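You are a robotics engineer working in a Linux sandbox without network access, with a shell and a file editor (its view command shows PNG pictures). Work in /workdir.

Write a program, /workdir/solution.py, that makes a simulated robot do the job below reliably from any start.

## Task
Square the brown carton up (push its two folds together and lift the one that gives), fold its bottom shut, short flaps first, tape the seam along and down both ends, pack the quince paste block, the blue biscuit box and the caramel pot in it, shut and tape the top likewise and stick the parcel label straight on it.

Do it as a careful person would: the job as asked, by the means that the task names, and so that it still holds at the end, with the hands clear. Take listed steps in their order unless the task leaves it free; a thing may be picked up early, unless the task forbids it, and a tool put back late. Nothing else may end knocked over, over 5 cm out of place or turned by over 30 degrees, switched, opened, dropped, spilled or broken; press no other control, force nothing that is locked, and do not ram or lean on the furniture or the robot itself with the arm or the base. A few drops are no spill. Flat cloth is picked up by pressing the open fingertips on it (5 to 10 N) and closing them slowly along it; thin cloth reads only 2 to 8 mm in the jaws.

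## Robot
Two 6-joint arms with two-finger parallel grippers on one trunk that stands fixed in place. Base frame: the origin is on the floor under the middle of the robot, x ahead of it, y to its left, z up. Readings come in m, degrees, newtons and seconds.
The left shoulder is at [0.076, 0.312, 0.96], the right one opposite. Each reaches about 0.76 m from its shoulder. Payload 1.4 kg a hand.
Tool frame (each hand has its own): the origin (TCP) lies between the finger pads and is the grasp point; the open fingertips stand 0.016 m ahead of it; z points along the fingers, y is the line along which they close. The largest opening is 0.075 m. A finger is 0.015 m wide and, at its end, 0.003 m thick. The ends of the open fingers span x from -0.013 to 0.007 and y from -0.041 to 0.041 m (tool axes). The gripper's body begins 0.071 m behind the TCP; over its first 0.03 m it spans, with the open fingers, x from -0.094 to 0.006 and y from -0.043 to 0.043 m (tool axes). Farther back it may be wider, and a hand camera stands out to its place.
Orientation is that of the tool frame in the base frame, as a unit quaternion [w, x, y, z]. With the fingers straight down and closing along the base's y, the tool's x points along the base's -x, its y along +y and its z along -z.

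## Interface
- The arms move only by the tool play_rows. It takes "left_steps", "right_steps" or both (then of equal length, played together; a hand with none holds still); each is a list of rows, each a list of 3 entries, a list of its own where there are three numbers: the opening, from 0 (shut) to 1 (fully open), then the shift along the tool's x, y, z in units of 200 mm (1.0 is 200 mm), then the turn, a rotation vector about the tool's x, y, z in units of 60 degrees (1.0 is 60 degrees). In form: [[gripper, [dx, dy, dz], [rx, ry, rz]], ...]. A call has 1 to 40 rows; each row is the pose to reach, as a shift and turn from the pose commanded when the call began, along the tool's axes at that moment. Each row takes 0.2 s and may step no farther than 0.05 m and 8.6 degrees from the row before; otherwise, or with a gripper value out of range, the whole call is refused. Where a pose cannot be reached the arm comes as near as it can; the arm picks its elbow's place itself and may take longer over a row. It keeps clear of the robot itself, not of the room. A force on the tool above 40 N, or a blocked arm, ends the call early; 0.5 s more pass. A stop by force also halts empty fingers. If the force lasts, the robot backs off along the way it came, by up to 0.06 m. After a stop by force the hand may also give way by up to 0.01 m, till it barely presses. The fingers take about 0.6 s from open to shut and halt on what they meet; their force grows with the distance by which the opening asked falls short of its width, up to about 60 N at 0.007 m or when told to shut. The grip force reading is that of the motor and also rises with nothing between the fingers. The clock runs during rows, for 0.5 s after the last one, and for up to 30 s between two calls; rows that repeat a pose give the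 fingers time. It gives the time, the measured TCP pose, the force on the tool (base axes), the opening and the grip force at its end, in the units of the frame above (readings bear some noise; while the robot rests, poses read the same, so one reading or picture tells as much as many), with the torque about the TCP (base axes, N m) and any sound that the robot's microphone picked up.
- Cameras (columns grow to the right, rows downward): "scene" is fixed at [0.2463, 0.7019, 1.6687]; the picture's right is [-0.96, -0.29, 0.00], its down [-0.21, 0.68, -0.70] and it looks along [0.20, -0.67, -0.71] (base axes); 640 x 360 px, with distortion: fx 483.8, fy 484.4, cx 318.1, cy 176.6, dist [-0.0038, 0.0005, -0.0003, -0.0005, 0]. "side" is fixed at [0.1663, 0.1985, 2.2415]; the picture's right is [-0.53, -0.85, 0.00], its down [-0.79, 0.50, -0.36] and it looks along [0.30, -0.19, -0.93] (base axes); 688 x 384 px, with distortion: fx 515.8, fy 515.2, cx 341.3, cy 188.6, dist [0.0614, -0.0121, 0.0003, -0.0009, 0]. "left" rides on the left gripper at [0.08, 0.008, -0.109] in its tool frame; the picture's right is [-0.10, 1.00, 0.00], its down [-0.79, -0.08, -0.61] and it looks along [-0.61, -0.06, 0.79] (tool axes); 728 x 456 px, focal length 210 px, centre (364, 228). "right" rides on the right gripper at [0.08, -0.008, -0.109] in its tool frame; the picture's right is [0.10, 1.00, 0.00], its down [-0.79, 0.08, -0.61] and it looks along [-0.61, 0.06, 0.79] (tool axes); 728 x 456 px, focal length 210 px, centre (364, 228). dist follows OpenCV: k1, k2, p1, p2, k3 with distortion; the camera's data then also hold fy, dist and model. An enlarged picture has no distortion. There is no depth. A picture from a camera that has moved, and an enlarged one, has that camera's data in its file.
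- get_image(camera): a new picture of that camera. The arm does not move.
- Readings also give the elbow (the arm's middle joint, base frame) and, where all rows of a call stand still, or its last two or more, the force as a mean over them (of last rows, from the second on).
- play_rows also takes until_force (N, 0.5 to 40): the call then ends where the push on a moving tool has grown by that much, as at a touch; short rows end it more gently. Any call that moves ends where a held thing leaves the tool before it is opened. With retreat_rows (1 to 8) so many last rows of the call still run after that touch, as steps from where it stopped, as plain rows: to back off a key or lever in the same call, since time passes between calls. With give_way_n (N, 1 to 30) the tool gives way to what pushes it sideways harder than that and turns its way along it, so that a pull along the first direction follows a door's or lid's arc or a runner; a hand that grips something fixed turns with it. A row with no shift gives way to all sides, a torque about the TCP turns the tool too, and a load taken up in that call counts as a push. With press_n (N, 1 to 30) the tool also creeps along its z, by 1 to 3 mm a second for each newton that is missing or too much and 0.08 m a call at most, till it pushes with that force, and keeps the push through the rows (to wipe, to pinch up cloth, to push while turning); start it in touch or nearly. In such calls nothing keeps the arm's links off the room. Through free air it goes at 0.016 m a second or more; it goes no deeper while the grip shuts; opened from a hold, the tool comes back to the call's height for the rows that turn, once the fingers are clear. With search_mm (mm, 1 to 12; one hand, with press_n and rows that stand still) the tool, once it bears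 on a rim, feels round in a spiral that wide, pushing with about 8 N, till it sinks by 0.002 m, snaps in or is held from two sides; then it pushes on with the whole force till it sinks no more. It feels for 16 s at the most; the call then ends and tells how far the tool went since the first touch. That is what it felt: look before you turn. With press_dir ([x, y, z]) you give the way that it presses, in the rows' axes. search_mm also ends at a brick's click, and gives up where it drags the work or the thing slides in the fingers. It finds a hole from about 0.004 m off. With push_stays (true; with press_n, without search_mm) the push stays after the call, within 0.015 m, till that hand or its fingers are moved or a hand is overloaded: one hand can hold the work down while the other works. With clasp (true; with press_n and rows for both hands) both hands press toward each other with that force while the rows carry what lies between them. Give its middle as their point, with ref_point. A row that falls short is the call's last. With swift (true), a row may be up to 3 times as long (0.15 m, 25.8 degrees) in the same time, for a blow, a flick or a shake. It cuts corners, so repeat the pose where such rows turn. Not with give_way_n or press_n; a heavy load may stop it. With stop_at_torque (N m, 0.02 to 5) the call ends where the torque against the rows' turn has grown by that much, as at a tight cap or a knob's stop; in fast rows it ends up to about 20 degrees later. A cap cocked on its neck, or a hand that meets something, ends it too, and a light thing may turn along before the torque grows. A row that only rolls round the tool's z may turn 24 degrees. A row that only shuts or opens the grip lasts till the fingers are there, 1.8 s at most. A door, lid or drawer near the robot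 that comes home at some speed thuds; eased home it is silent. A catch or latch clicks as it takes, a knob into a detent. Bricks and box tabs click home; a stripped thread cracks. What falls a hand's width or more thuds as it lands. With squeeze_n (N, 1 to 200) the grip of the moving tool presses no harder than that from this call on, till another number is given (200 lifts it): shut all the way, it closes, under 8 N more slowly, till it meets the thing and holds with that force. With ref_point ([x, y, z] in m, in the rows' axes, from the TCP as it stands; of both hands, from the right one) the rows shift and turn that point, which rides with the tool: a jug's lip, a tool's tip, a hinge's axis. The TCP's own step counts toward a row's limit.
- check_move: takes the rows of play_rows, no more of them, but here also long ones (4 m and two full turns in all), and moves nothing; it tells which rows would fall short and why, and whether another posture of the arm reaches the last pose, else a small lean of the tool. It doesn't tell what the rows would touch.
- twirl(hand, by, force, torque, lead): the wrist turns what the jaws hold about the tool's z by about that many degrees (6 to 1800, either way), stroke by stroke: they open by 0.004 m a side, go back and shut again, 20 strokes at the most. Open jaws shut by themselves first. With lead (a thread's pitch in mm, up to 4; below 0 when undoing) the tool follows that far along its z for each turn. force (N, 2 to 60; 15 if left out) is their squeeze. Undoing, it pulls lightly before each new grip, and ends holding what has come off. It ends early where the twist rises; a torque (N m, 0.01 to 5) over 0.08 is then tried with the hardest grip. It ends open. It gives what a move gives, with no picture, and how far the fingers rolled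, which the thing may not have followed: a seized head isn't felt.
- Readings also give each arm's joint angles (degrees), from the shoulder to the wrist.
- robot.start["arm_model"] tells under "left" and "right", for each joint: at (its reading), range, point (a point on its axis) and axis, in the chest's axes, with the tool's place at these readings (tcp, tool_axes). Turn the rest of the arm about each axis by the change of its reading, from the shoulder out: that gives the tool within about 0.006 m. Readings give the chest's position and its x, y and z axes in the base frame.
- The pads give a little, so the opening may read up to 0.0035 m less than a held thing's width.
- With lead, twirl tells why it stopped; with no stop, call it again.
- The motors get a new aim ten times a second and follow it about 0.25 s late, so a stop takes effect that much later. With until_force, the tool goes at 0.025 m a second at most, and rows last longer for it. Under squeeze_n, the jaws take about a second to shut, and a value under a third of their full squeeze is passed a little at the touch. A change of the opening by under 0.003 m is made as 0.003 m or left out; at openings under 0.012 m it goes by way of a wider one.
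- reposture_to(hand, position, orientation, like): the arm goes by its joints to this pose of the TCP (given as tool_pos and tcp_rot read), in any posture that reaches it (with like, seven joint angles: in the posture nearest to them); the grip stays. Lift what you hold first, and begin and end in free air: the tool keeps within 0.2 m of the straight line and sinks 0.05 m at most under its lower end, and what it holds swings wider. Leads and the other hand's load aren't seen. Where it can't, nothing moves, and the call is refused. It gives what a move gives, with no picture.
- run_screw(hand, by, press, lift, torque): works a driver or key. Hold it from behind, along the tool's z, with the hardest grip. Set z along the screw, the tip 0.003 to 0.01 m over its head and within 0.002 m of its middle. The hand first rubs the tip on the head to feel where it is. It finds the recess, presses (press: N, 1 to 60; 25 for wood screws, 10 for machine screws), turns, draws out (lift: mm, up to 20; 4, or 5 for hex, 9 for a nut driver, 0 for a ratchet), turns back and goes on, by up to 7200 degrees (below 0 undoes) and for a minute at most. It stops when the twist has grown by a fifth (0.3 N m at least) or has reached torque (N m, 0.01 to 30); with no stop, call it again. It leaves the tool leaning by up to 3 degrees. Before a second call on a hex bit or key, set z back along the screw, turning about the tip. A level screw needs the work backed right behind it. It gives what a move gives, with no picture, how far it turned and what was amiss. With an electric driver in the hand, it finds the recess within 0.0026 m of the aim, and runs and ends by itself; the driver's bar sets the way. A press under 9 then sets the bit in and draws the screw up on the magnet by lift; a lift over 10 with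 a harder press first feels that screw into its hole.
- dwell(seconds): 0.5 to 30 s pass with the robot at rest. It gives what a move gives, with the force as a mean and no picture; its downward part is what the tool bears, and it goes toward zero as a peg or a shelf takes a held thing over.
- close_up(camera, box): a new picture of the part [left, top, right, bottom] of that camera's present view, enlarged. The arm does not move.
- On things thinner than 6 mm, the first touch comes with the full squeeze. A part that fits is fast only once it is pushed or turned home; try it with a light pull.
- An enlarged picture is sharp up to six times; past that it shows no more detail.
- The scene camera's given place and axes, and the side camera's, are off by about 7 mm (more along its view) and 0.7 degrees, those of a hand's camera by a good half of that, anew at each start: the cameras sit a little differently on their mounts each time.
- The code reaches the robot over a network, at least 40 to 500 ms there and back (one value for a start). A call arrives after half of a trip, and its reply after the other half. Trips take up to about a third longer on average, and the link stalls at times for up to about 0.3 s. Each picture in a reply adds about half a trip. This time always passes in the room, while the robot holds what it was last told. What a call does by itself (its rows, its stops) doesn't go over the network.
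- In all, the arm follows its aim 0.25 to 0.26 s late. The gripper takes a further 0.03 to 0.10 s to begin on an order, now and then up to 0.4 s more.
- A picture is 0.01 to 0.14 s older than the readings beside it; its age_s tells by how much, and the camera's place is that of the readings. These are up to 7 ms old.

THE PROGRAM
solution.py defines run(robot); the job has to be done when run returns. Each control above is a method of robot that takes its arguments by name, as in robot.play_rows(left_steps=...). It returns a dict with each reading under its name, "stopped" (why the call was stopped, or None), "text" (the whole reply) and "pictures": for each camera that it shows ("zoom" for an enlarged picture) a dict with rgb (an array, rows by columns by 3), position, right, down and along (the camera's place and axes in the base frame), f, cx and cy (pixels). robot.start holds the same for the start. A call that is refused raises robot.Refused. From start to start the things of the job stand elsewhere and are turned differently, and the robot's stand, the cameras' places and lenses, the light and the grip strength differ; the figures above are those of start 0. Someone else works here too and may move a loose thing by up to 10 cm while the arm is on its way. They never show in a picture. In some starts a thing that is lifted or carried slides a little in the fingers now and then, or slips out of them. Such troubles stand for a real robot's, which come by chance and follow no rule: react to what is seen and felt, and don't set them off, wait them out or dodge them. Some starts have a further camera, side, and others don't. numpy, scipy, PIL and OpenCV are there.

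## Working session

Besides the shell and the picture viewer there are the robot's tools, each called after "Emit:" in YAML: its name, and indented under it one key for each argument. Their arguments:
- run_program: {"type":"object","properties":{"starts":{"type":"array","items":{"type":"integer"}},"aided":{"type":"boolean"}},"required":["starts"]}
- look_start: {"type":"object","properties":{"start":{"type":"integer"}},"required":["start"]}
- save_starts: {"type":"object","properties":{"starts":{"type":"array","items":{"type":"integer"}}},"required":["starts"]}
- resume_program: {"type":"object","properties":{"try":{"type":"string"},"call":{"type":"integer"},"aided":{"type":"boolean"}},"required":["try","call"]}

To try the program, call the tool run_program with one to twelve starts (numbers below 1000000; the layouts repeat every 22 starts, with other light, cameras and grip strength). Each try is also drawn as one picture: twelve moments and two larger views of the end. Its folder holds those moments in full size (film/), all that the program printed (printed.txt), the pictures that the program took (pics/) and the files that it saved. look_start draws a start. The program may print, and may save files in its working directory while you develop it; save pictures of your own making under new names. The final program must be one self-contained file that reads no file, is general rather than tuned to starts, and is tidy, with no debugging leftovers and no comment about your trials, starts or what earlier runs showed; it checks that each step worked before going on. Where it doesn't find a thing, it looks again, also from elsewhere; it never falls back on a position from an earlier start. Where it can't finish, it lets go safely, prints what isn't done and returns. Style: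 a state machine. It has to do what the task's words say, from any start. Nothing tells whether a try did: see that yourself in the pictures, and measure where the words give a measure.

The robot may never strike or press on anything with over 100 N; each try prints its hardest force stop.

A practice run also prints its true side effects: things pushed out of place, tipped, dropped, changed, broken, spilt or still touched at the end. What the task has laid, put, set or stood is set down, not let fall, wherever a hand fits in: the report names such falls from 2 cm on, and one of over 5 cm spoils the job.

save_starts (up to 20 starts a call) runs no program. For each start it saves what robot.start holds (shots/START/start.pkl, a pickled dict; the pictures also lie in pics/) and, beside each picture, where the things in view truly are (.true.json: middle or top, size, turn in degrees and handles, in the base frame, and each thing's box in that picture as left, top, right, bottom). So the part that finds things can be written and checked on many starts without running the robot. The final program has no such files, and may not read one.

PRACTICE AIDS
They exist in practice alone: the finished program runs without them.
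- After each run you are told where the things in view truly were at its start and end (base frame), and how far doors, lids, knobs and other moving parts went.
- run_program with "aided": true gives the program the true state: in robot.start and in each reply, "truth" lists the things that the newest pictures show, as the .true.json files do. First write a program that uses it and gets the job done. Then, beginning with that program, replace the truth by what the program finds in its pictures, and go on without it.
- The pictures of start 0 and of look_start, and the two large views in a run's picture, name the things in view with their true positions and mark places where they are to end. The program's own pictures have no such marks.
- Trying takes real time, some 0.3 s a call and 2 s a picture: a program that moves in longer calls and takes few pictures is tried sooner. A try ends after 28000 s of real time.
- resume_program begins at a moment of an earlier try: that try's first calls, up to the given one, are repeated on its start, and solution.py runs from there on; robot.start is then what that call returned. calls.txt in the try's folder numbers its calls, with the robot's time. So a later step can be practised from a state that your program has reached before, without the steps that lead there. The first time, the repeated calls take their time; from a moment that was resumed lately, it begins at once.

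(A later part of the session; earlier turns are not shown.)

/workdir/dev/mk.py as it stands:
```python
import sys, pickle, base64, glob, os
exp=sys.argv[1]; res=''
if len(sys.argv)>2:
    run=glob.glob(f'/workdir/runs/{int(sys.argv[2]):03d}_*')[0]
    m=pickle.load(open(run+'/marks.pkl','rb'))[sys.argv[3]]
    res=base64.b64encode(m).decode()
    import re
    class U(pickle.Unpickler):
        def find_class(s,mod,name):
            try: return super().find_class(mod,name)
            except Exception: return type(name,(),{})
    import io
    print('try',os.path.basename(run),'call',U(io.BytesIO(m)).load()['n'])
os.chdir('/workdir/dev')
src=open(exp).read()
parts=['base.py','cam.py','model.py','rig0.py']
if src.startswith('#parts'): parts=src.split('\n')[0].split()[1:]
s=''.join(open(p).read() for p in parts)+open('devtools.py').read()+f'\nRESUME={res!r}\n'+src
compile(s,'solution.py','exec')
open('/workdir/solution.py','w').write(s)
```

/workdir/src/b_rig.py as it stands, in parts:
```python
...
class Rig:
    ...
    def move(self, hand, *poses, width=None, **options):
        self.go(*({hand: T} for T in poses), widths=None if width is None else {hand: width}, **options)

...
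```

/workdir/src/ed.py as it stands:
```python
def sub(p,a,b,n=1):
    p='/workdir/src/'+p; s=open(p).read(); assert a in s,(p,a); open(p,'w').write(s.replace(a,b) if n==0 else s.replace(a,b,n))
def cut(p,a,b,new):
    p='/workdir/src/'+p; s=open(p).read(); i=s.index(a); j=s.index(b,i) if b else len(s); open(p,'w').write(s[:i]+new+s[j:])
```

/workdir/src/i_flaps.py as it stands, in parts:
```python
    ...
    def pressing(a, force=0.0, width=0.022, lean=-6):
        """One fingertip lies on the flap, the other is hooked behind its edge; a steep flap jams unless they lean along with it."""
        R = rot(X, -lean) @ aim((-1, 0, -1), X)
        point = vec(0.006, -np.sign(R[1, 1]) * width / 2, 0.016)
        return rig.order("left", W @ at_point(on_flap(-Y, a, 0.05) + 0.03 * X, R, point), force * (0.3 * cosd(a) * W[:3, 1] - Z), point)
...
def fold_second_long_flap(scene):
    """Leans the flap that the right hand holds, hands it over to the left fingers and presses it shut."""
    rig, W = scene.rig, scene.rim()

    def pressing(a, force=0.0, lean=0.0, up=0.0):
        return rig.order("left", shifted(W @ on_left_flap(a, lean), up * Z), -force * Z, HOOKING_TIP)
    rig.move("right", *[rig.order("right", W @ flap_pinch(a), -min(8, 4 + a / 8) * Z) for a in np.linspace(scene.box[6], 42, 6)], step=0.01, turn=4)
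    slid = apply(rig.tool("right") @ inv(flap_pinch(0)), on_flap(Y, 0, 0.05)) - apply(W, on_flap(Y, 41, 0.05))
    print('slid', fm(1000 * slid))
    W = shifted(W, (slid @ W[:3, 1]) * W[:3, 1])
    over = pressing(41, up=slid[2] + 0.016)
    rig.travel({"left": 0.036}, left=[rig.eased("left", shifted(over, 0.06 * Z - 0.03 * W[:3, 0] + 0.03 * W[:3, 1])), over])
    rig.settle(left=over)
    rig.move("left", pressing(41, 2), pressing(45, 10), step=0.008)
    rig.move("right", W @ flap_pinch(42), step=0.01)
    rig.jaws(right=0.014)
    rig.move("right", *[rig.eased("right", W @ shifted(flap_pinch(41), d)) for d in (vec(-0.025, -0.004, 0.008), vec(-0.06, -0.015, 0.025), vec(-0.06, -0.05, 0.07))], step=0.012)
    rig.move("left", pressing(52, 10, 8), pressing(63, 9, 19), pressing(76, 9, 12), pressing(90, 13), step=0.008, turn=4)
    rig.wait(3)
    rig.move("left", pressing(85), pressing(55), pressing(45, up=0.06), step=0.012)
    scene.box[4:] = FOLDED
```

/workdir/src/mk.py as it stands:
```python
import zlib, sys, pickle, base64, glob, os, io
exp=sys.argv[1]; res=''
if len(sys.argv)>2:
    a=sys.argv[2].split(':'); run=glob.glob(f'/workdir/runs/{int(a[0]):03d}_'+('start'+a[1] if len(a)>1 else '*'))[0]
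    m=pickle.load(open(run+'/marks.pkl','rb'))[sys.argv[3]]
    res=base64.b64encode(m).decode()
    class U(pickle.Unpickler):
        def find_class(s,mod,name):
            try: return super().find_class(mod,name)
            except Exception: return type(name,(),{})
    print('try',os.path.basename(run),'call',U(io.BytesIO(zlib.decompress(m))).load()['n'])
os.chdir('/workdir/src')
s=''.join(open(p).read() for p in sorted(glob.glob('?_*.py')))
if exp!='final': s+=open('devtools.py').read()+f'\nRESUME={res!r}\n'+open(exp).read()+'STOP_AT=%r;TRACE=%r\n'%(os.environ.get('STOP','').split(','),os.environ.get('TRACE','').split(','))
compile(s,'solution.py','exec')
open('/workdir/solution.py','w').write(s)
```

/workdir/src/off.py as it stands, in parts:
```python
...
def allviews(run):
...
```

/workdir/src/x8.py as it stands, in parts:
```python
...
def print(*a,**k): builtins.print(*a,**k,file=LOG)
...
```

```bash
cd /workdir/src; cat c_models.py d_vision.py; cat off.py | head -60
```

```text
# ================================================================ the things

TABLE = 0.74
OTHER, TOP, CARDBOARD, WHITE, DARK, RED, BLUE, AMBER, UNSEEN = range(9)   # colours; TOP is the table's


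def on_table(x):
    return placed(x[0], x[1], TABLE, x[2])


def prism(outline, low, high):
    return np.array([(x, y, z) for z in (low, high) for x, y in outline])


def oblong(length, width, x=0.0, y=0.0):
    return [(x + a * length / 2, y + b * width / 2) for a, b in ((1, 1), (-1, 1), (-1, -1), (1, -1))]


def disc(radius, x=0.0, y=0.0):
    return [(x + radius * cosd(a), y + radius * sind(a)) for a in range(0, 360, 18)]


class Kind:
    """What a thing looks like: convex bodies over its place on the table, its colours, the one that tells it, and its white face."""

    def __init__(self, bodies, colours, telling, period, face=None, around=(TOP,)):
        self.bodies, self.colours, self.telling, self.period, self.face, self.around = bodies, colours, telling, period, face, around
        self.size = np.ptp(np.concatenate(bodies), axis=0)

    def at(self, T):
        parts = [([apply(T, body) for body in self.bodies], self.colours, self.around)]
        if self.face is not None:
            parts.append(([apply(T, self.face)], (WHITE,), (OTHER, CARDBOARD, RED, BLUE, AMBER)))
        return parts


QUINCE, BISCUITS, POT, GUN, LABEL, FLAT = "quince paste block", "biscuit box", "caramel pot", "tape gun", "label", "flat carton"
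GOODS = (QUINCE, BISCUITS, POT)
KINDS = {
    QUINCE: Kind([prism(oblong(0.099, 0.051), 0.001, 0.035)], (RED, WHITE, CARDBOARD), RED, 180, prism(oblong(0.072, 0.039), 0.0355, 0.036)),
    BISCUITS: Kind([prism(oblong(0.110, 0.050), 0, 0.042)], (BLUE, WHITE), BLUE, 180, prism(oblong(0.110, 0.050), 0.0415, 0.042)),
    POT: Kind([prism(disc(0.0262), 0, 0.048)], (WHITE, AMBER, CARDBOARD, RED, OTHER), WHITE, 10, prism(disc(0.0266), 0.0375, 0.048)),
    GUN: Kind([prism(oblong(0.125, 0.022, -0.091, -0.017), 0.014, 0.044), prism(disc(0.055, 0.0325, 0.0075), 0.004, 0.054)], (RED, AMBER), RED, 360),
    LABEL: Kind([prism(oblong(0.114, 0.076), 0.0748, 0.075)], (WHITE,), WHITE, 180, around=(TOP, DARK)),
}

# The carton's frame lies in the middle of the squared tube: x from bottom to top, y from the right wall
# to the left one, z from the front wall, which lies on the table at first, to the back wall.

LONG, SHORT, HIGH, CARD = 0.21, 0.14, 0.101, 0.0035
FLAP, SLOT = 0.071, 0.004
WALLS = ("front", "left", "back", "right")
FLAPS = [(wall, end) for end in ("bottom", "top") for wall in WALLS]
BOX_CORNERS = np.array(list(itertools.product((-0.5, 0.5), repeat=3)))


def wall_frame(wall, square=90.0):
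    """Middle of a wall's inner face, its direction round the tube, its outward normal and its length."""
    up, foot = vec(0, -cosd(square), sind(square)), vec(0, 0, -SHORT / 2)
    if wall in ("front", "back"):
        return (foot, Y, -Z, LONG) if wall == "front" else (foot + SHORT * up, Y, Z, LONG)
    s = 1 if wall == "left" else -1
    return foot + s * LONG / 2 * Y + SHORT / 2 * up, up, s * vec(0, sind(square), cosd(square)), SHORT


def flap_frame(wall, end, angle, square=90.0):
    """Middle of a flap's hinge, the hinge's direction, the way to its edge, its outer normal and its width."""
    middle, along, out, length = wall_frame(wall, square)
    axis = X if end == "top" else -X
    hinge = middle + out * CARD / 2 + axis * (HIGH / 2 - (0 if length == LONG else 0.004))
    c, s = cosd(angle), sind(angle)
    return hinge, along, c * axis - s * out, c * out + s * axis, length - 2 * SLOT


def panels(T, square, flaps):
    """The corners of the four walls and the eight flaps."""
    boards = []
    for wall in WALLS:
        middle, along, out, length = wall_frame(wall, square)
        boards.append(middle + out * CARD / 2 + BOX_CORNERS @ [length * along, (HIGH - (0 if length == LONG else 0.008)) * X, CARD * out])
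    for wall, end in FLAPS:
        hinge, along, way, normal, width = flap_frame(wall, end, flaps.get((wall, end), 0.0), square)
        boards.append(hinge + way * FLAP / 2 + BOX_CORNERS @ [width * along, FLAP * way, CARD * normal])
    return list(apply(T, np.array(boards)))


FLAT_TO_TUBE = pose((0, SHORT / 2, SHORT / 2 + CARD))
KINDS[FLAT] = Kind(panels(FLAT_TO_TUBE, 2.0, {}), (CARDBOARD,), CARDBOARD, 180)


def lying(x):
    """The boards of the tube that lies at (x, y, yaw) with its corner at an angle."""
    return panels(on_table(x) @ FLAT_TO_TUBE, x[3], {})


def rim_frame(x, legs):
    """The middle of the standing carton's rim, with x along the seam; with legs it stands on open flaps."""
    return placed(x[0], x[1], TABLE + HIGH + (FLAP if legs else CARD / 2), x[2])


def standing(x, legs):
    """The boards of the carton that stands at (x, y, heading), then its corner's angle and its four upper flaps'."""
    tube = pose((cosd(x[3]) * SHORT / 2, 0, -HIGH / 2), np.column_stack([Z, X, Y]))
    flaps = {(wall, "top"): angle for wall, angle in zip(WALLS, x[4:])}
    flaps.update({(wall, "bottom"): 0.0 if legs else 90.0 for wall in WALLS})
    return panels(rim_frame(x, legs) @ tube, x[3], flaps)


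# The gun's own frame lies in the middle of the roller: x from the handle to the roller, y toward the blade.

ROLLER = 0.012
GUN_ON_TABLE = pose((0.1415, -0.0505, 0.029))
GUN_GRIP = pose((-0.2, 0.0335, 0), aim(rot(Y, -28) @ -Z, -X))
HANDLE_END = np.array([vec(-0.274, 0.0325, 0) + np.multiply(corner, vec(0.0185, 0.006, 0.013) + 0.0054 * unit(way))
                       for corner in itertools.product((-1, 1), repeat=3) for way in itertools.product((0, 1), repeat=3) if any(way)])


def gun_at(x, z, rise):
    """The gun upright over the seam, in the rim frame; its handle rises from the way to the near end."""
    handle = sind(rise) * Z - cosd(rise) * X
    return pose((x, 0, z), np.column_stack([-handle, cross(Y, handle), -Y]))



# ---- clearances


def hand_balls(width):
    """The gripper and its camera as balls (x, y, z, radius) in the tool frame."""
    balls = []
    for z in (0.013, 0.005, -0.006, -0.02, -0.038, -0.06):
        depth = (TIP[2] - z) / 0.087
        r = 0.002 + 0.009 * depth
        for x in np.linspace(0.006 - r, r - 0.011 - 0.081 * depth, 2 + int(4 * depth)):
            balls += [(x, s * (width / 2 + r), z, r) for s in (-1, 1)]
    balls += [(x, y, -0.087, 0.017) for x in np.linspace(-0.08, -0.008, 4) for y in (-0.03, 0, 0.03)]
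    balls += [(x, 0, -0.12, 0.007) for x in np.linspace(0, 0.06, 5)]
    return np.array(balls + [(-0.044, 0, -0.125, 0.034), (-0.044, 0, -0.166, 0.04), (0.08, 0, -0.112, 0.016)])


OPEN_HAND, SHUT_HAND = hand_balls(0.075), hand_balls(0.0)
CARTON_BALLS = vec(*[(x, y, z, 0.004) for x in np.linspace(-LONG / 2, LONG / 2, 13) for y in np.linspace(-SHORT / 2, SHORT / 2, 9)
                     for z in (-0.028, -0.098) if abs(x) == LONG / 2 or abs(y) == SHORT / 2])


def block(T, middle, size):
    """An obstacle: the map into its own frame and its half sizes."""
    return inv(T @ pose(middle)), vec(*size) / 2


TABLE_TOP = block(np.eye(4), (0, 0, TABLE - 0.1), (3, 3, 0.2))
ROBOT_BODY = block(np.eye(4), (0, 0, 0.44), (0.33, 1.2, 0.88))


def clearance(T, balls, blocks):
    """The least gap between the balls of a thing at T and the blocks."""
    gaps = [1.0]
    for into, half in blocks:
        d = np.abs(apply(into @ T, balls[:, :3])) - half
        gaps.append((np.linalg.norm(np.maximum(d, 0), axis=1) + np.minimum(d.max(1), 0) - balls[:, 3]).min())
    return min(gaps)

# ================================================================ seeing


def tones(rgb):
    """How warm, how red and how light each pixel is."""
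    log = np.log(cv2.GaussianBlur(rgb.astype(np.float32), (0, 0), 0.7) + 6)
    return np.dstack([log[..., 0] - log[..., 2], log[..., 0] - log[..., 1], log.mean(2)])


def table_tone(rgb):
    """The table is the coldest large thing in most pictures."""
    tone = tones(rgb)[::3, ::3].reshape(-1, 3)
    lit = tone[tone[:, 2] >= min(3.6, np.median(tone[:, 2]))]
    return np.median(lit[lit[:, 0] < np.percentile(lit[:, 0], 4) + 0.12], axis=0)


def colours_of(rgb, table):
    """Names the colour of each pixel, judged against the table's tone."""
    warm, red, light = np.moveaxis(tones(rgb) - table, 2, 0)
    bare = np.float32((np.abs(warm) < 0.1) & (light > -1.1))[::4, ::4]
    shade = cv2.GaussianBlur(bare * np.float32(light[::4, ::4]), (0, 0), 8) / (cv2.GaussianBlur(bare, (0, 0), 8) + 0.02)
    shade = np.minimum(cv2.resize(shade, light.shape[::-1]), 0)
    colours = np.select(
        [red > 0.5 + 0.28 * warm, (warm > 1.12) & (red < 0.5 * warm), (warm > 0.56) & (red < 0.51 * warm), warm > 0.56,
         warm < -0.2, (warm > 0.12) & (light > 0.08 + 1.2 * shade), warm < 0.12 - 0.17 * np.clip(light, -0.7, 0)],
        [RED, AMBER, CARDBOARD, OTHER, BLUE, WHITE, TOP], DARK).astype(np.uint8)
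    colours[light < -1.25] = DARK
    return colours


def colour_at(view, uv):
    uv = np.asarray(uv, np.float32)
    return cv2.remap(view.colours, uv[..., 0], uv[..., 1], cv2.INTER_NEAREST, borderValue=UNSEEN)


def among(found, colours):
    table = np.zeros(UNSEEN + 1, bool)
    table[list(colours)] = True
    return table[found]


def outline(view, T, bodies, spacing=5.0):
    """Points on the bodies' common outline as (corner, corner, share between them), their pixels and outward normals."""
    corners = np.concatenate(bodies)
    local = apply(inv(T), corners)
    if local[:, 2].min() < 0.015:
        return None
    uv = local[:, :2] / local[:, 2:] * view.f + view.c
    height, width = view.colours.shape
    cover, edges, first = np.zeros((height, width), np.uint8), [], 0
    for body in bodies:
        hull = first + cv2.convexHull(uv[first:first + len(body)].astype(np.float32), returnPoints=False).ravel()
        cv2.fillConvexPoly(cover, np.int32(np.clip(uv[hull], -2e4, 2e4) * 8), 1, shift=3)
        edges.append(np.column_stack([hull, np.roll(hull, -1)]))
        first += len(body)
    edges = np.concatenate(edges)
    run = uv[edges[:, 1]] - uv[edges[:, 0]]
    length = np.linalg.norm(run, axis=1) + 1e-9
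    count = np.minimum(np.round(length / spacing), 80).astype(int)
    which = np.repeat(np.arange(len(edges)), count)
    share = (np.arange(len(which)) - np.repeat(np.cumsum(count) - count, count) + 0.5) / count[which]
    a, b = edges[which].T
    points = local[a] + share[:, None] * (local[b] - local[a])
    at, normal = points[:, :2] / points[:, 2:] * view.f + view.c, (run[:, ::-1] * (1, -1) / length[:, None])[which]
    beside = np.int32(np.round(at + 2.5 * normal))
    free = (beside > 3).all(1) & (beside < (width - 4, height - 4)).all(1)
    free[free] = cover[beside[free, 1], beside[free, 0]] == 0
    return (a[free], b[free], share[free], at[free], normal[free]) if free.any() else None


def edge_near(view, at, normal, radius, inner, outer):
    """How far along each normal the colour changes from inner to outer (nan if it doesn't), and where it speaks against an edge."""
    reach = np.arange(-radius - 3, radius + 4)
    line = (at[:, None] + reach[:, None] * normal[:, None]).astype(np.float32)
    found = colour_at(view, line)
    inside, outside = among(found, inner), among(found, outer)
    tone = cv2.remap(view.rgb, line[..., 0], line[..., 1], cv2.INTER_LINEAR).astype(np.float32)
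    change = np.linalg.norm(tone[:, 2:] - tone[:, :-2], axis=2)
    gate = (inside[:, :-6] | inside[:, 1:-5]) & (outside[:, 6:] | outside[:, 5:-1])
    best = np.argmax(gate * change[:, 2:-2] / (1 + np.abs(reach[3:-3]) / radius), axis=1)
    rows = np.arange(len(at))
    before, peak, after = (change[rows, best + k] for k in (1, 2, 3))
    shift = best - radius + np.clip((after - before) / np.maximum(2 * (2 * peak - before - after), 1e-3), -1, 1)
    middle = radius + 3
    against = (found[:, middle - 3] == TOP) & (found[:, middle + 3] == TOP) | inside[:, middle - 3] & inside[:, middle + 3]
    return np.where(gate[rows, best], shift, np.nan), against


def fit(views, model, start, spread, radii=(12, 6, 3, 3), places=None, likely=None):
    """The parameters that lay the model's outlines on the pictures' edges.

    model(x) lists things as (bodies, own colours, colours around); places(x), if given, the cameras' poses.
    Also returns, for each thing, how many outline points agree with the pictures and how many speak against them."""
    x, spread = np.array(start, float), np.asarray(spread, float)
    places = places or (lambda x: [view.T for view in views])
    f, c = np.array([view.f for view in views]), np.array([view.c for view in views])
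    for radius in radii:
        marks, first, things, cameras = [], 0, model(x), places(x)
        votes = np.zeros((len(things), 2))
        for k, (bodies, inner, outer) in enumerate(things):
            for i, view in enumerate(views):
                points = outline(view, cameras[i], bodies)
                if points:
                    a, b, share, at, normal = points
                    shift, against = edge_near(view, at, normal, radius, inner, outer)
                    agree = np.abs(shift) < 2
                    votes[k] += agree.sum(), (against & ~agree).sum()
                    marks.append(np.column_stack([a + first, b + first, np.full(len(a), i), share, at + shift[:, None] * normal, normal]))
            first += sum(map(len, bodies))
        marks = np.concatenate(marks or [np.zeros((0, 8))])
        marks = marks[~np.isnan(marks[:, 4])]
        if len(marks) < 8:
            break
        a, b, i = marks[:, :3].astype(int).T

        def misfit(x):
            corners, T = np.concatenate([body for thing in model(x) for body in thing[0]]), np.array(places(x))[i]
            local = np.einsum("nji,nj->ni", T[:, :3, :3], corners[a] + marks[:, 3:4] * (corners[b] - corners[a]) - T[:, :3, 3])
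            return ((local[:, :2] / local[:, 2:] * f[i] + c[i] - marks[:, 4:6]) * marks[:, 6:]).sum(1)

        off = misfit(x)
        slope = np.column_stack([(misfit(x + 0.01 * spread * e) - off) / 0.01 for e in np.eye(len(x))])
        step, hold = np.zeros(len(x)), 2.0 * radius
        for scale in np.geomspace(radius, radius / 5, 8):
            weight = 1 / (1 + ((off + slope @ step) / scale) ** 2)
            step = np.linalg.solve(slope.T * weight @ slope + hold * np.eye(len(x)), -slope.T @ (weight * off) - hold * (x - (start if likely is None else likely)) / spread)
        x = x + step * spread
    return x, votes


def contrast(view, bodies):
    """How plainly the picture shows an edge, whatever its colours, along each body's own outline."""
    steps = [np.zeros(10)]
    for points in filter(None, (outline(view, view.T, [body], 3.0) for body in bodies)):
        sides = np.float32([points[3] + s * points[4] for s in (-1.5, 1.5)])
        inner, outer = np.log(cv2.remap(view.rgb, sides[..., 0], sides[..., 1], cv2.INTER_LINEAR) + 12.0)
        steps.append(np.minimum(np.linalg.norm(inner - outer, axis=1), 0.6))
    return float(np.concatenate(steps).mean() / 0.6)


def best_shift(view, bodies, T, shifts):
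    """The shift in the frame T with which the bodies show most plainly, and that contrast."""
    score, shift = max((contrast(view, [apply(T, body + shift) for body in bodies]) - norm(shift), shift) for shift in itertools.product(*shifts))
    return vec(*shift), score


# ---- top views

CELL = 0.004
GRID = np.dstack(np.meshgrid(np.arange(0.2, 1.0, CELL), np.arange(-0.9, 0.62, CELL), indexing="ij"))


def top_view(views, z):
    """For each colour, the share of the views that show it at each cell of a level; hands in the way don't count."""
    points = np.dstack([GRID, np.full(GRID.shape[:2], z)])
    counts = np.zeros((UNSEEN + 1,) + GRID.shape[:2], np.float32)
    for view in views:
        found = colour_at(view, view.project(points))
        counts += found == np.arange(UNSEEN + 1)[:, None, None]
    return counts / (counts[:UNSEEN].sum(0) - 0.7 * counts[DARK] + 0.3)


def stamp(kind, yaw, grown=0):
    half = int(np.abs(np.concatenate(kind.bodies)[:, :2]).max() * 1.3 / CELL) + 8
    mask = np.zeros((2 * half + 1, 2 * half + 1), np.uint8)
    for body in kind.bodies:
        cv2.fillConvexPoly(mask, cv2.convexHull(np.int32(((body @ rot(Z, yaw).T)[:, 1::-1] / CELL + half) * 8)), 1, shift=3)
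    return cv2.dilate(mask, np.ones((2 * grown + 1,) * 2, np.uint8)).astype(np.float32)


def candidates(views, kind, count=3):
    """The likeliest places of a thing on the table, as (x, y, yaw)."""
    high = np.concatenate(kind.bodies)[:, 2].max()
    low, top = top_view(views, TABLE + max(0.008, high - 0.036)), top_view(views, TABLE + high - 0.003)
    own = top[list(kind.colours)].sum(0)
    inside = own + low[kind.telling] + top[WHITE] * (WHITE in kind.colours)
    scores, yaws = [], np.arange(0, kind.period, 10.0) - kind.period // 20 * 10
    for yaw in yaws:
        core = stamp(kind, yaw)
        ring = stamp(kind, yaw, 5) - stamp(kind, yaw, 2)
        scores.append(cv2.filter2D(inside, -1, core / core.sum()) - 1.5 * cv2.filter2D(own, -1, ring / ring.sum()))
    turn, score, found = np.argmax(scores, axis=0), np.max(scores, axis=0), []
    for _ in range(count):
        cell = np.unravel_index(np.argmax(score), score.shape)
        found.append(vec(*GRID[cell], yaws[turn[cell]]))
        score[np.linalg.norm(GRID - GRID[cell], axis=2) < 0.04] = -9
    return found
import os,pickle,json,glob,sys
for p in sorted(glob.glob('/workdir/src/?_*.py'))+['/workdir/src/devtools.py']: exec(compile(open(p).read(),p,'exec'))
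def start(i): return pickle.load(open(f'/workdir/shots/{i}/start.pkl','rb'))
def true0(i):
    th={}
    for f in glob.glob(f'/workdir/shots/{i%22}/pics/*.true.json')+glob.glob(f'/workdir/shots/{i%22+22}/pics/*.true.json'):
        for t in json.load(open(f))['things']: th.setdefault(t['name'],t)
    return th
def rundir(n):
    a=str(n).split(':'); return glob.glob(f'/workdir/runs/{int(a[0]):03d}_'+('start'+a[1] if len(a)>1 else '*'))[0]
def loadv(n,name):
    b=rundir(n)+'/'+name
    v=View.__new__(View); v.camera='scene'; v.__dict__.update(pickle.load(open(b+'.pkl','rb'))); v.rgb=np.array(Image.open(b+'.png').convert('RGB')); return v
def loadp(path):
    d=json.load(open(path.replace('.png','.json'))); d['rgb']=np.array(Image.open(path).convert('RGB')); return View(d,path.split('_')[-1][:-4])
def ortho(v,origin,ex,ey,xr,yr,res,grid=0.02):
    """image columns along ex, rows along -ey"""
    xs=np.arange(xr[0],xr[1],res); ys=np.arange(yr[1],yr[0],-res)
    P=np.asarray(origin)+xs[None,:,None]*ex+ys[:,None,None]*ey
    uv=v.project(P).astype('f4'); im=cv2.remap(v.rgb,uv[...,0],uv[...,1],cv2.INTER_LINEAR)
    im=np.clip((im/255.)**0.7*255*1.15,0,255).astype('u1')
    if grid:
        for g in np.arange(math.ceil(xr[0]/grid),xr[1]/grid):
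            c=int(round((g*grid-xr[0])/res))
            if c<im.shape[1]: im[::5,c]=(255,255,0); cv2.putText(im,'%d'%round(g*grid*1000),(c+1,10),0,0.35,(255,255,255),1)
        for g in np.arange(math.ceil(yr[0]/grid),yr[1]/grid):
            r=int(round((yr[1]-g*grid)/res))
            if r<im.shape[0]: im[r,::5]=(255,255,0); cv2.putText(im,'%d'%round(g*grid*1000),(1,r-1),0,0.35,(255,255,255),1)
    return im
def put(ims,cols=2,out='/tmp/m.png'):
    h=max(i.shape[0] for i in ims); w=max(i.shape[1] for i in ims)
    W=np.zeros((h*((len(ims)+cols-1)//cols),w*cols,3),'u1')
    for j,i in enumerate(ims): W[(j//cols)*h:(j//cols)*h+i.shape[0],(j%cols)*w:(j%cols)*w+i.shape[1]]=i if i.ndim==3 else i[...,None]
    Image.fromarray(W).save(out)
def mkview(d):
    v=View.__new__(View); v.__dict__.update(d); return v
def survey(n):
    V,th=pickle.load(open(rundir(n)+'/survey.pkl','rb')); return [mkview(d) for d in V],th
def line(im,v,P,col,closed=True):
    P=np.asarray(P)
    if (apply(inv(v.T),P)[:,2]>0.03).all(): cv2.polylines(im,[np.int32(np.clip(v.project(P),-3000,3000)*16)],closed,col,1,cv2.LINE_AA,4)
def draw_truth(v,th):
    im=v.rgb.copy()
    for n,t in th.items():
        if 'carton' in n or 'size' not in t or 'gun' in n or 'feeder' in n: continue
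        s=vec(*t['size'])/2; R=rot(Z,t['yaw']); c=np.array(t['centre'])
        line(im,v,[c+R@(s*(a,b,1)) for a,b in ((1,1),(1,-1),(-1,-1),(-1,1))],(0,255,0))
    C,sq,fl=true_carton(th)
    for w,e in FLAPS:
        if w in ('back','left') or sq>20:
            h,a,d,n,wd=flap_frame(w,e,fl.get((w,e),0),sq); line(im,v,apply(C,[h+a*wd/2,h+a*wd/2+d*FLAP,h-a*wd/2+d*FLAP,h-a*wd/2]),(255,255,0))
    return im
def state(n,markname):
    st=pickle.loads(zlib.decompress(pickle.load(open(rundir(n)+'/marks.pkl','rb'))[markname]))
    rig=Rig.__new__(Rig); rig.__dict__.update(st['rig']); scene=Scene(rig); scene.__dict__.update(st['scene']); scene.overview=mkview(st['ov'])
    s0=start(0); rig.seat={h:inv(forward(h,np.delete(s0[h+'_joint angles'],2)))@View(s0['pictures'][h],h).T for h in HANDS}
    return scene,rig
def rebuild(rig,path,camera=None):
    v=loadp(path); cam=v.camera=camera or v.camera; zoomed='zoom' in path
    if cam in HANDS:
```

```bash
cd /workdir/src; cat > /tmp/e.py <<'E'
from ed import *
sub('i_flaps.py','def pressing(a, force=0.0, lean=0.0, up=0.0):','def pressing(a, force=0.0, lean=-10.0, up=0.0):')
sub('i_flaps.py','pressing(52, 10, 8), pressing(63, 9, 19), pressing(76, 9, 12), pressing(90, 13)','pressing(52, 10, -2), pressing(63, 9, 8), pressing(76, 9, 5), pressing(90, 13, 0)')
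sub('i_flaps.py','rig.move("left", pressing(85), pressing(55), pressing(45, up=0.06), step=0.012)','rig.move("left", pressing(85, 0, 0), pressing(55, 0, 0), pressing(45, 0, 0, 0.06), step=0.012)')
E
PYTHONPATH=. python3 /tmp/e.py; STOP=tape TRACE=first_flaps,second_flap python3 mk.py x8.py 90:7 first_flaps154; cat e_survey.py | sed -n 1,40p
```

```text
try 090_start7 call 154

def agreement(votes):
    return votes[0] / (votes[0] + votes[1] + 12.0)


def refine(views, name, guess, radii=(12, 6, 3, 3)):
    """A thing's place near a guess, and how well the pictures agree with it."""
    kind = KINDS[name]
    x, votes = fit(views, lambda x: kind.at(on_table(x)), guess, (0.02, 0.02, 15 if kind.period > 10 else 1e-3), radii)
    return x, agreement(votes.sum(0))


def find(views, name, taken=()):
    """A thing's place as (x, y, yaw), or None."""
    tries = [refine(views, name, guess) for guess in candidates(views, KINDS[name], 4)]
    tries = [t for t in tries if all(norm(t[0][:2] - other[:2]) > 0.04 for other in taken)]
    x, share = max(tries, key=lambda t: t[1], default=(None, 0))
    return x if share > 0.6 else None


# ================================================================ calibration
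# The joints stand some degrees off their readings. Things of known size, seen from several
# postures, fit all pictures only with the right offsets, which gives these and the cameras' true places.

POSTURES = np.array([(-3, -12, 104, 57, 81, -15), (29, -7, 110, 59, 90, -56), (40, -12, 134, 26, 128, 45), (14, 38, 63, 64, 89, -20),
                     (9, 27, 62, 55, 72, 35), (-13, 40, 48, 70, 55, -35), (-30, -2, 110, 60, 52, 20), (-3, -8, 89, 51, 68, -75),
                     (7, -28, 102, 61, 80, -5), (25, 5, 80, 62, 105, 70)], float)


class Calibration:
    """Fits the joints' offsets, the arms' feet and the cameras' mounts to a set of views."""

    def __init__(self, views):
        self.views = views
        self.cameras = sorted({view.camera for view in views})
        self.sagged = [None if view.joints is None else view.joints + sag(view.camera, view.joints) for view in views]
        self.seat = {view.camera: view.seat for view in views}
        self.spread = np.concatenate([vec(0.7, 0.5, 0.6, 3, 2.5, 2.5)] * 2 + [vec(15, 8, 6, 15, 8, 6)] +
                                     [vec(2, 2, 3.5, 0.25, 0.25, 0.25) * (1 if c in HANDS else 1.7) for c in self.cameras])
        self.x = np.zeros(len(self.spread))
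```

Emit:
resume_program:
  try: "090_start7"
  call: 154
  aided: true

```text
start 7: the program ran to its end; ended at 346 s after 83 calls; force stops 0; side effects: none; picture: runs/092_start7/film.png
truly, at the start (base frame, m): brown carton middle [0.415, -0.142, 0.742], turned -82.0 degrees; quince paste block middle [0.509, 0.036, 0.758], turned -140.0 degrees; brown carton inside top [0.371, -0.148, 0.813], turned -82.0 degrees; blue biscuit box middle [0.568, 0.183, 0.761], turned -59.0 degrees; caramel pot middle [0.398, 0.159, 0.764], turned 95.0 degrees; parcel label middle [0.699, 0.11, 0.815], turned -101.0 degrees; brown carton left bottom flap middle [0.329, -0.118, 0.748], turned to 0.0 degrees (shut 90.0, open 0.0); brown carton front bottom flap middle [0.33, -0.153, 0.742], turned to 0.0 degrees (shut 90.0, open 0.0); brown carton left wall middle [0.411, -0.107, 0.748], turned to 2.0 degrees (shut 90.0, open 0.0); brown carton back bottom flap middle [0.348, -0.292, 0.751], turned to 0.0 degrees (shut 90.0, open 0.0); brown carton back wall middle [0.434, -0.28, 0.751], turned to 178.0 degrees (shut 90.0, open 0.0); brown carton left top flap middle [0.492, -0.096, 0.748], turned to 0.0 degrees (shut 90.0, open 0.0); brown carton front top flap middle [0.501, -0.13, 0.742], turned to 0.0 degrees (shut 90.0, open 0.0); brown carton back top flap middle [0.52, -0.269, 0.751], turned to 0.0 degrees (shut 90.0, open 0.0)
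truly, at the end (base frame, m): brown carton middle [0.455, -0.119, 0.861], turned 169.0 degrees; quince paste block middle [0.537, 0.244, 0.758], turned 0.0 degrees; brown carton inside top [0.441, -0.189, 0.906], turned 169.0 degrees; blue biscuit box middle [0.534, 0.333, 0.761], turned 0.0 degrees; caramel pot middle [0.343, 0.333, 0.764], turned -129.0 degrees; parcel label middle [0.699, 0.11, 0.815], turned -101.0 degrees; brown carton back bottom flap middle [0.43, -0.232, 0.935], turned to 51.0 degrees (shut 90.0, open 0.0); brown carton right bottom flap middle [0.37, -0.175, 0.91], turned to 87.5 degrees (shut 90.0, open 0.0); brown carton back wall middle [0.424, -0.259, 0.861], turned to 91.0 degrees (shut 90.0, open 0.0); brown carton front bottom flap middle [0.449, -0.146, 0.934], turned to 51.3 degrees (shut 90.0, open 0.0); brown carton right wall middle [0.335, -0.168, 0.861], turned to 89.0 degrees (shut 90.0, open 0.0); brown carton left bottom flap middle [0.509, -0.202, 0.91], turned to 87.5 degrees (shut 90.0, open 0.0); brown carton back top flap middle [0.424, -0.258, 0.775], turned to 1.6 degrees (shut 90.0, open 0.0); brown carton left wall middle [0.544, -0.21, 0.861], turned to 89.0 degrees (shut 90.0, open 0.0); brown carton right top flap middle [0.335, -0.168, 0.779], turned to 0.0 degrees (shut 90.0, open 0.0); brown carton left top flap middle [0.544, -0.21, 0.779], turned to 1.0 degrees (shut 90.0, open 0.0)
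truly, parts that move: brown carton left bottom flap turns from 90 (shut) to 0 (open) degrees: 0 at the start, 0 to 117.8 on the way, 87.5 at the end; brown carton front bottom flap turns from 90 (shut) to 0 (open) degrees: 0 at the start, -0.9 to 90.3 on the way, 51.3 at the end; brown carton left wall turns from 90 (shut) to 0 (open) degrees: 2 at the start, 2 to 89.5 on the way, 89 at the end; brown carton back bottom flap turns from 90 (shut) to 0 (open) degrees: 0 at the start, -0.5 to 90.3 on the way, 51 at the end; brown carton back wall turns from 90 (shut) to 0 (open) degrees: 178 at the start, 90.5 to 178 on the way, 91 at the end; brown carton left top flap turns from 90 (shut) to 0 (open) degrees: 0 at the start, 0 to 1 on the way, 1 at the end; brown carton front top flap turns from 90 (shut) to 0 (open) degrees: 0 at the start, -2 to 3.8 on the way, -0.1 at the end; brown carton back top flap turns from 90 (shut) to 0 (open) degrees: 0 at the start, -2.4 to 3.9 on the way, 1.6 at the end
first_flaps second_flap
[]
```

```bash
cd /workdir; grep -v '^ *$' runs/092_start7/log.txt | cut -c1-150 | head -60
```

```text
MARK first_flaps154 t240
  @155 (421,7,90,91,-0,-0,-1,-0) tilt0 l(144,-80,100)o75 r(-135,-81,103)o75 (4,0,1)
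   confirm (-2,0,0) 0.61
  @160 (421,7,90,91,-0,-0,-1,-0) tilt0 l(143,-79,43)o75 r(-136,-80,50)o75 (1,-1,0)
  @162 (421,7,90,91,-0,-0,-1,-0) tilt0 l(143,-80,41)o75 r(-137,-79,43)o75 (0,-0,0)
  @164 (421,7,90,91,-0,-0,-1,-0) tilt0 l(143,-80,41)o75 r(-133,-78,43)o75 (0,-0,0)
  @166 (421,7,90,91,-0,-0,-1,-0) tilt0 l(143,-80,41)o75 r(-134,-78,45)o75 (0,0,-0)
  @168 (422,9,91,91,-0,118,-1,117) tilt0 l(64,-76,-11)o75 r(-71,-74,-7)o75 (2,-1,5)
   shorts (-11,-7)
  @170 (427,9,91,91,23,96,-1,96) tilt0 l(57,-76,15)o44 r(-65,-74,15)o44 (0,1,10)
  @172 (423,10,91,92,50,98,-1,89) tilt0 l(57,-74,2)o16 r(-66,-70,4)o3 (0,0,6)
  @174 (423,10,91,92,50,98,-1,89) tilt0 l(57,-74,2)o16 r(-66,-71,5)o3 (-1,1,7)
  @176 (422,10,92,92,50,85,-1,89) tilt0 l(130,-50,25)o20 r(-66,-70,4)o3 (1,-0,0)
  @178 (422,10,92,92,50,85,-1,89) tilt0 l(27,-22,52)o36 r(-66,-70,4)o3 (3,-1,1)
  @180 (422,10,92,92,50,85,-1,89) tilt0 l(27,-23,50)o36 r(-66,-70,4)o3 (2,-1,1)
  @182 (422,10,92,92,51,85,-1,90) tilt0 l(27,-28,33)o23 r(-66,-70,4)o3 (-2,1,7)
  @184 (421,10,92,92,51,85,-1,96) tilt0 l(27,-28,34)o23 r(-67,-72,7)o20 (0,0,10)
  @186 (417,8,90,92,50,85,-1,88) tilt0 l(27,-29,35)o22 r(-141,-48,82)o20 (-1,-1,9)
  @188 (420,8,91,92,90,90,-1,90) tilt0 l(32,-12,6)o30 r(-141,-44,80)o20 (-1,1,13)
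  @191 (421,6,91,92,50,85,-1,88) tilt0 l(31,-22,98)o36 r(-139,-43,80)o20 (-3,1,-1)
   box (421,6,91,92,50,85,-1,88) e (2,1,-0,0,1,1,-0,-1)  a0.92
MARK second_flap196 t293
   spot (0.43,-0.18,-10.00) 10.0
  @197 (421,6,91,92,50,85,-1,88) tilt0 l(258,79,135)o36 r(-128,70,82)o40 (0,-1,0)
   confirm (-1,1,0) 0.95
  @201 (421,6,91,92,50,85,-1,88) tilt0 l(258,79,135)o36 r(-78,71,28)o40 (0,0,2)
  @203 (421,6,91,92,50,85,-1,88) tilt0 l(258,79,135)o36 r(-78,70,24)o40 (0,0,1)
  @205 (422,6,91,92,50,85,-1,88) tilt0 l(258,80,135)o36 r(-79,71,21)o3 (-0,0,0)
  @207 (435,-178,171,92,-0,88,50,85) tilt1 l(161,-422,134)o36 r(81,-75,24)o3 (0,0,1)
  @209 (436,-180,171,92,-0,88,50,85) tilt1 l(164,-423,134)o36 r(82,-74,23)o3 (2,-0,0)
  @211 (435,-179,-9,91,49,86,42,87) tilt0 l(-164,422,135)o36 r(-85,58,21)o3 (0,-0,1)
slid (-1,3,3)
  @213 (435,-179,-9,91,49,86,42,87) tilt0 l(-6,31,58)o36 r(-85,58,21)o3 (-3,5,-2)
  @215 (435,-179,-9,91,49,86,42,87) tilt0 l(-3,24,65)o36 r(-85,58,21)o3 (-3,4,-2)
  @217 (435,-179,-9,91,49,86,42,87) tilt0 l(-3,27,57)o36 r(-85,58,21)o3 (0,-1,2)
  @219 (435,-179,-9,91,49,86,42,87) tilt0 l(-5,26,56)o36 r(-85,58,21)o3 (0,-1,-0)
  @221 (435,-179,-9,91,49,87,43,87) tilt0 l(-7,29,42)o37 r(-84,57,20)o3 (-3,4,10)
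  @223 (435,-179,-9,91,49,87,43,87) tilt0 l(-8,28,41)o37 r(-89,59,17)o3 (-2,2,10)
  @225 (435,-179,-9,91,49,87,43,87) tilt0 l(-8,28,41)o37 r(-85,58,18)o14 (-2,2,10)
  @227 (435,-179,-9,91,49,87,43,87) tilt0 l(-8,28,41)o37 r(-143,10,86)o14 (-2,2,11)
  @229 (435,-181,-9,91,51,90,90,90) tilt0 l(-8,15,7)o36 r(-144,12,86)o14 (-1,-1,15)
  @232 (440,-189,-11,91,51,88,51,88) tilt0 l(-12,32,99)o36 r(-150,13,86)o14 (-3,4,-2)
   box (440,-189,-11,91,51,88,51,88) e (2,2,-0,-0,1,-1,0,-2)  a0.94
MARK tape237 t345
```

```bash
cd /workdir/runs; grep -l . 08[5-9]_*/log.txt 09*/log.txt | wc -l; grep -n -i "left the tool\|slipped\|has moved\|no longer" 07[5-9]_*/log.txt 08*/log.txt 09*/log.txt | cut -c1-150 | head -40
```

```text
17
077_start13/log.txt:47:flare: the carton has moved
077_start9/log.txt:42:tape: the gun has slipped
077_start9/log.txt:49:tape: the gun has slipped
080_start5/log.txt:78:tape: the gun has slipped
089_start15/log.txt:66:pack: stopped in row 6 (left hand): the held thing left the tool; the commanded pose is now the measured one
090_start10/log.txt:7:clear: stopped in row 9 (left hand): the held thing left the tool; the commanded pose is now the measured one
090_start10/log.txt:13:clear: stopped in row 18 (left hand): the held thing left the tool; the commanded pose is now the measured one
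090_start14/log.txt:9:clear: the caramel pot has moved
090_start14/log.txt:16:clear: the caramel pot has moved
090_start14/log.txt:23:clear: the caramel pot has moved
090_start14/log.txt:30:clear: the caramel pot has moved
```

```bash
cd /workdir/runs; grep -v '^ *$' 090_start17/log.txt | cut -c1-260 | grep -v "^   box\|confirm\|^ slid\|^ [0-9-]*,\|hold\|held\|seen" | head -40; sed -n 60,200p ../src/off.py; grep -n "^def " ../src/devtools.py
```

```text
   B(676,206,87)e(1,-7,-0) Q(467,104,24)e(3,-5,-0) C(482,215,0)e(3,-5,-0)
MARK clear37 t49
   grip q (-1,1,3) 0.88 T(3,-5,6)tilt0
   draw (0.64,-0.10,-0.77) (0.15,0.99,0.00)
   draw (0.58,-0.09,-0.81) (0.15,0.99,0.00)
   B(510,235,81)e(3,-5,-1) Q(540,335,180)e(3,-5,-1) C(482,215,0)e(29,-8,-0)
   tube (469,-222,14,2) e (-1,-6,-1,-0) tilt0 a0.97
MARK drag75 t111
   tube (477,-125,2,1) e (0,-7,-1,-1) tilt0 a0.97
MARK square84 t128
   flat 355.4
   gave 5.8
   lifted 44
   85: 87
   101: 105
   tube (466,-96,2,92) e (0,-6,-1,0) tilt0 a0.93
MARK stand104 t190
MARK first_flaps118 t218
   shorts (-10,-9)
MARK second_flap141 t269
   spot (0.43,-0.18,-10.00) 10.0
slid (-1,2,1)
MARK tape165 t323
   taped (1.0,1.0,1.0,1.0,1.0,1.0,1.0,1.0,1.0,1.0,1.0,1.0)
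MARK turn235 t454
MARK place254 t494
MARK flare267 t517
MARK bring279 t536
   at trouble L p(340,272,1068) e(3,3,1) 0.7d F(-0,-0,1) o0.0 | R p(318,-341,1097) e(1,2,1) 0.2d F(1,-1,2) o0.0
 T: sq89.8 bb=90 bt=1 fb=90 lt=-38 rb=90 rt=-36 p(420,18,792) x(-0.00,-0.00,1.00) y(-0.00,-1.00,-0.00)
bring: the caramel pot can't be taken where it is
MARK bring290 t549
   at trouble L p(339,269,1067) e(1,-0,-0) 0.2d F(2,2,3) o15.0 | R p(316,-343,1096) e(-1,-1,0) 0.3d F(-0,-1,1) o15.0
 T: sq89.8 bb=90 bt=1 fb=90 lt=-38 rb=90 rt=-36 p(420,18,792) x(-0.00,-0.00,1.00) y(-0.00,-1.00,-0.00)
bring: the caramel pot can't be taken where it is
MARK bring301 t562
   at trouble L p(337,269,1066) e(-0,1,-0) 0.2d F(1,2,2) o30.0 | R p(317,-339,1099) e(1,3,3) 0.3d F(1,-2,3) o30.0
 T: sq89.8 bb=90 bt=1 fb=90 lt=-38 rb=90 rt=-36 p(420,18,792) x(-0.00,-0.00,1.00) y(-0.00,-1.00,-0.00)
bring: the caramel pot can't be taken where it is
MARK bring312 t574
    if cam in HANDS:
        v.seat=rig.seat[cam]; v.joints=inverse(cam,v.T@inv(v.seat)); v.T=rig.true_pose(cam,v.joints)@rig.mount[cam]@v.seat
    else: v.T=rig.mount[cam]@v.seat
    v.colours=colours_of(v.rgb,np.median(rig.table_tones[cam],axis=0) if hasattr(rig,'table_tones') else rig.table_tone[cam]); return v
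def pics(n,cam): return sorted(glob.glob(f'{rundir(n)}/pics/*_{cam}.png'))
def drawn(v,bodies,cls=False):
    im=PAL[v.colours].copy() if cls else v.rgb.copy(); o=outline(v,v.T,bodies)
    if o:
        for p in o[3]: cv2.circle(im,tuple(np.int32(np.round(p))),1,(0,255,0),-1)
    return im
def shot_index(run):
    calls=[l.split() for l in open(rundir(run)+'/calls.txt') if l[0].isdigit()]
    ns=[int(c[0]) for c in calls if c[-1] in ('get_image','close_up')]
    fs=sorted((p for p in glob.glob(rundir(run)+'/pics/*.png') if not os.path.basename(p).startswith('000_')),key=lambda p:int(os.path.basename(p).split('_')[0]))
    return dict(zip(ns[len(ns)-len(fs):],fs))
def shot(rig,run,call):
    p=shot_index(run)[call]; return rebuild(rig,p,'scene' if 'zoom' in p else None)
def bright(im): return np.clip((im/255.)**0.75*255,0,255).astype('u1')

_AV={}
def allviews(run):
    if run not in _AV:
        D={}; f=open(rundir(run)+'/views.pkl','rb')
        try:
            while True: r=pickle.load(f); D[r[0]]=r[1:]
        except EOFError: pass
        fs=sorted((p for p in glob.glob(rundir(run)+'/pics/*.png') if not os.path.basename(p).startswith('000_')),key=lambda p:int(os.path.basename(p).split('_')[0]))
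        _AV[run]=D,shot_index(run)
    return _AV[run]
def getview(run,n):
    D,I=allviews(run); d,tone,th,tools=D[n]; v=mkview(d); v.rgb=loadp(I[n]).rgb; v.colours=colours_of(v.rgb,tone); v.th,v.tools=th,tools; return v
20:def plain(o):
23:def mark(scene, name, extra=None):
30:def begin(robot):
42:def save(view, name, extra=None):
45:def status(rig, tag='', hands=HANDS):
52:def fm(v, d=0):
55:def zoom_at(rig, camera, p, half, name=None):
60:def truth(rig):
63:def true_carton(th, square=None):
84:def show_truth(rig, tag=''):
89:def view_pose(rig, hand, target, direction, dist, floor=0.80):
106:def true_place(th,name):
111:def wrap3(d,kind): return vec(d[0],d[1],wrap(d[2],kind.period))
113:def save_views(views, name, extra=None):
115:def things(scene, tag=''):
119:def tube_err(scene, tag, share=None):
123:def true_box(th, hd):
131:def box_err(scene, tag, share=None):
135:def _v(self, *a, **k):
141:def true_roller(scene, G):
153:def true_slide(rig, name, T):
157:def _vw(self, reply, camera, name):
164:def _fl(self):
```

```bash
cd /workdir/src; cat > /tmp/a.py <<'E'
exec(open('/workdir/src/off.py').read())
D,I=allviews('90:10')
print([(n,D[n][0]['camera']) for n in sorted(D) if n>36][:50])
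D2,I2=allviews('90:11')
print([(n,D2[n][0]['camera']) for n in sorted(D2) if n>270 and D2[n][0]['camera']=='left'][:40])
E
python3 /tmp/a.py; grep -n "MARK pack\|MARK spread\| in \|grip" ../runs/090_start11/log.txt; sed -n 1,22p ../runs/090_start10/log.txt | cut -c1-200
```

```text
[(39, 'left'), (42, 'left'), (46, 'left'), (51, 'left'), (53, 'left'), (57, 'left'), (62, 'scene'), (70, 'scene'), (71, 'left'), (72, 'right'), (74, 'left'), (77, 'left'), (80, 'left'), (85, 'scene'), (93, 'scene'), (94, 'left'), (95, 'right'), (97, 'left'), (100, 'scene'), (101, 'right'), (102, 'left'), (103, 'side'), (105, 'scene'), (106, 'right'), (107, 'left'), (108, 'side'), (110, 'scene'), (111, 'right'), (112, 'left'), (113, 'side'), (115, 'scene'), (116, 'right'), (117, 'left'), (118, 'side'), (120, 'scene'), (121, 'right'), (122, 'left'), (123, 'side'), (125, 'scene'), (126, 'right'), (127, 'left'), (128, 'side'), (130, 'scene'), (138, 'scene'), (139, 'left'), (140, 'right'), (142, 'left'), (145, 'scene'), (146, 'right'), (147, 'left')]
[(281, 'left'), (296, 'left'), (300, 'left'), (309, 'left'), (312, 'left'), (314, 'left'), (321, 'left'), (322, 'left'), (329, 'left'), (332, 'left'), (335, 'left'), (340, 'left'), (351, 'left'), (352, 'left'), (359, 'left'), (362, 'left'), (365, 'left'), (370, 'left'), (381, 'left'), (382, 'left'), (389, 'left'), (392, 'left'), (396, 'left'), (404, 'left'), (408, 'left'), (428, 'left'), (458, 'left'), (474, 'left'), (479, 'left'), (529, 'left'), (533, 'left'), (555, 'left')]
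3:   grip b (-0,1,-0) 0.80 T(-2,5,1)tilt1
4:   grip c (1,1,3) 0.80 T(-2,4,-0)tilt1
5:   grip q (1,1,3) 0.83 T(2,6,4)tilt1
54:MARK pack310 t520
56:   grip c (-1,1,3) 0.59 T(-3,3,2)tilt1
58:   in c (-3,-2,0) 0.83 T(-3,-4,-2)tilt0
61:MARK pack333 t548
63:   grip b (-8,1,-0) 0.72 T(-11,4,8)tilt6
65:   in b (-0,-2,0) 0.80 T(-3,-2,-2)tilt3
68:MARK pack363 t584
70:   grip q (-3,1,3) 0.83 T(-6,3,2)tilt4
72:   in q (-12,-2,0) 0.83 T(-13,-1,-1)tilt3
75:MARK spread393 t619
88:   [448 play_rows] stopped in row 9 (left hand): the force on the tool passed its limit at 40 N (the readings are from after the stop)
92:second_flap: stopped in row 9 (left hand): the force on the tool passed its limit at 40 N (the readings are from after the stop); the commanded pose is now the measured one
   B(502,232,-64)e(7,-0,0) Q(466,44,-88)e(7,-1,0) C(333,125,0)e(7,-1,-0)
MARK clear37 t42
   grip c (3,1,3) 0.60 T(8,1,-0)tilt2

   at trouble L p(492,142,835) e(0,0,-0) 0.0d F(0,1,-0) o21.8 | R p(324,-333,1088) e(0,1,-2) 0.6d F(-1,-0,1) o0.0
 T: sq2.0  p(455,-154,814) x(0.99,0.16,-0.00) y(-0.16,0.99,0.00)
clear: stopped in row 9 (left hand): the held thing left the tool; the commanded pose is now the measured one
   tube (474,-223,10,2) e (8,0,0,-0) tilt0 a0.97
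MARK clear72 t94

   at trouble L p(543,317,836) e(0,0,0) 0.0d F(-9,1,-1) o32.5 | R p(323,-335,1092) e(-1,-1,2) 0.3d F(-0,-1,-0) o15.1
 T: sq2.0  p(455,-154,814) x(0.99,0.16,0.00) y(-0.16,0.99,0.00)
clear: stopped in row 18 (left hand): the held thing left the tool; the commanded pose is now the measured one
   tube (474,-223,10,2) e (8,0,0,-0) tilt0 a0.97
MARK clear95 t127

   at trouble L p(342,271,1070) e(0,-1,1) 0.2d F(1,0,0) o75.0 | R p(323,-332,1091) e(-1,3,1) 0.4d F(1,0,3) o30.0
 T: sq2.0  p(455,-154,814) x(0.99,0.16,0.00) y(-0.16,0.99,0.00)
clear: the quince paste block is not to be seen
   tube (474,-224,10,2) e (7,-1,0,0) tilt0 a0.97
MARK clear140 t167
```

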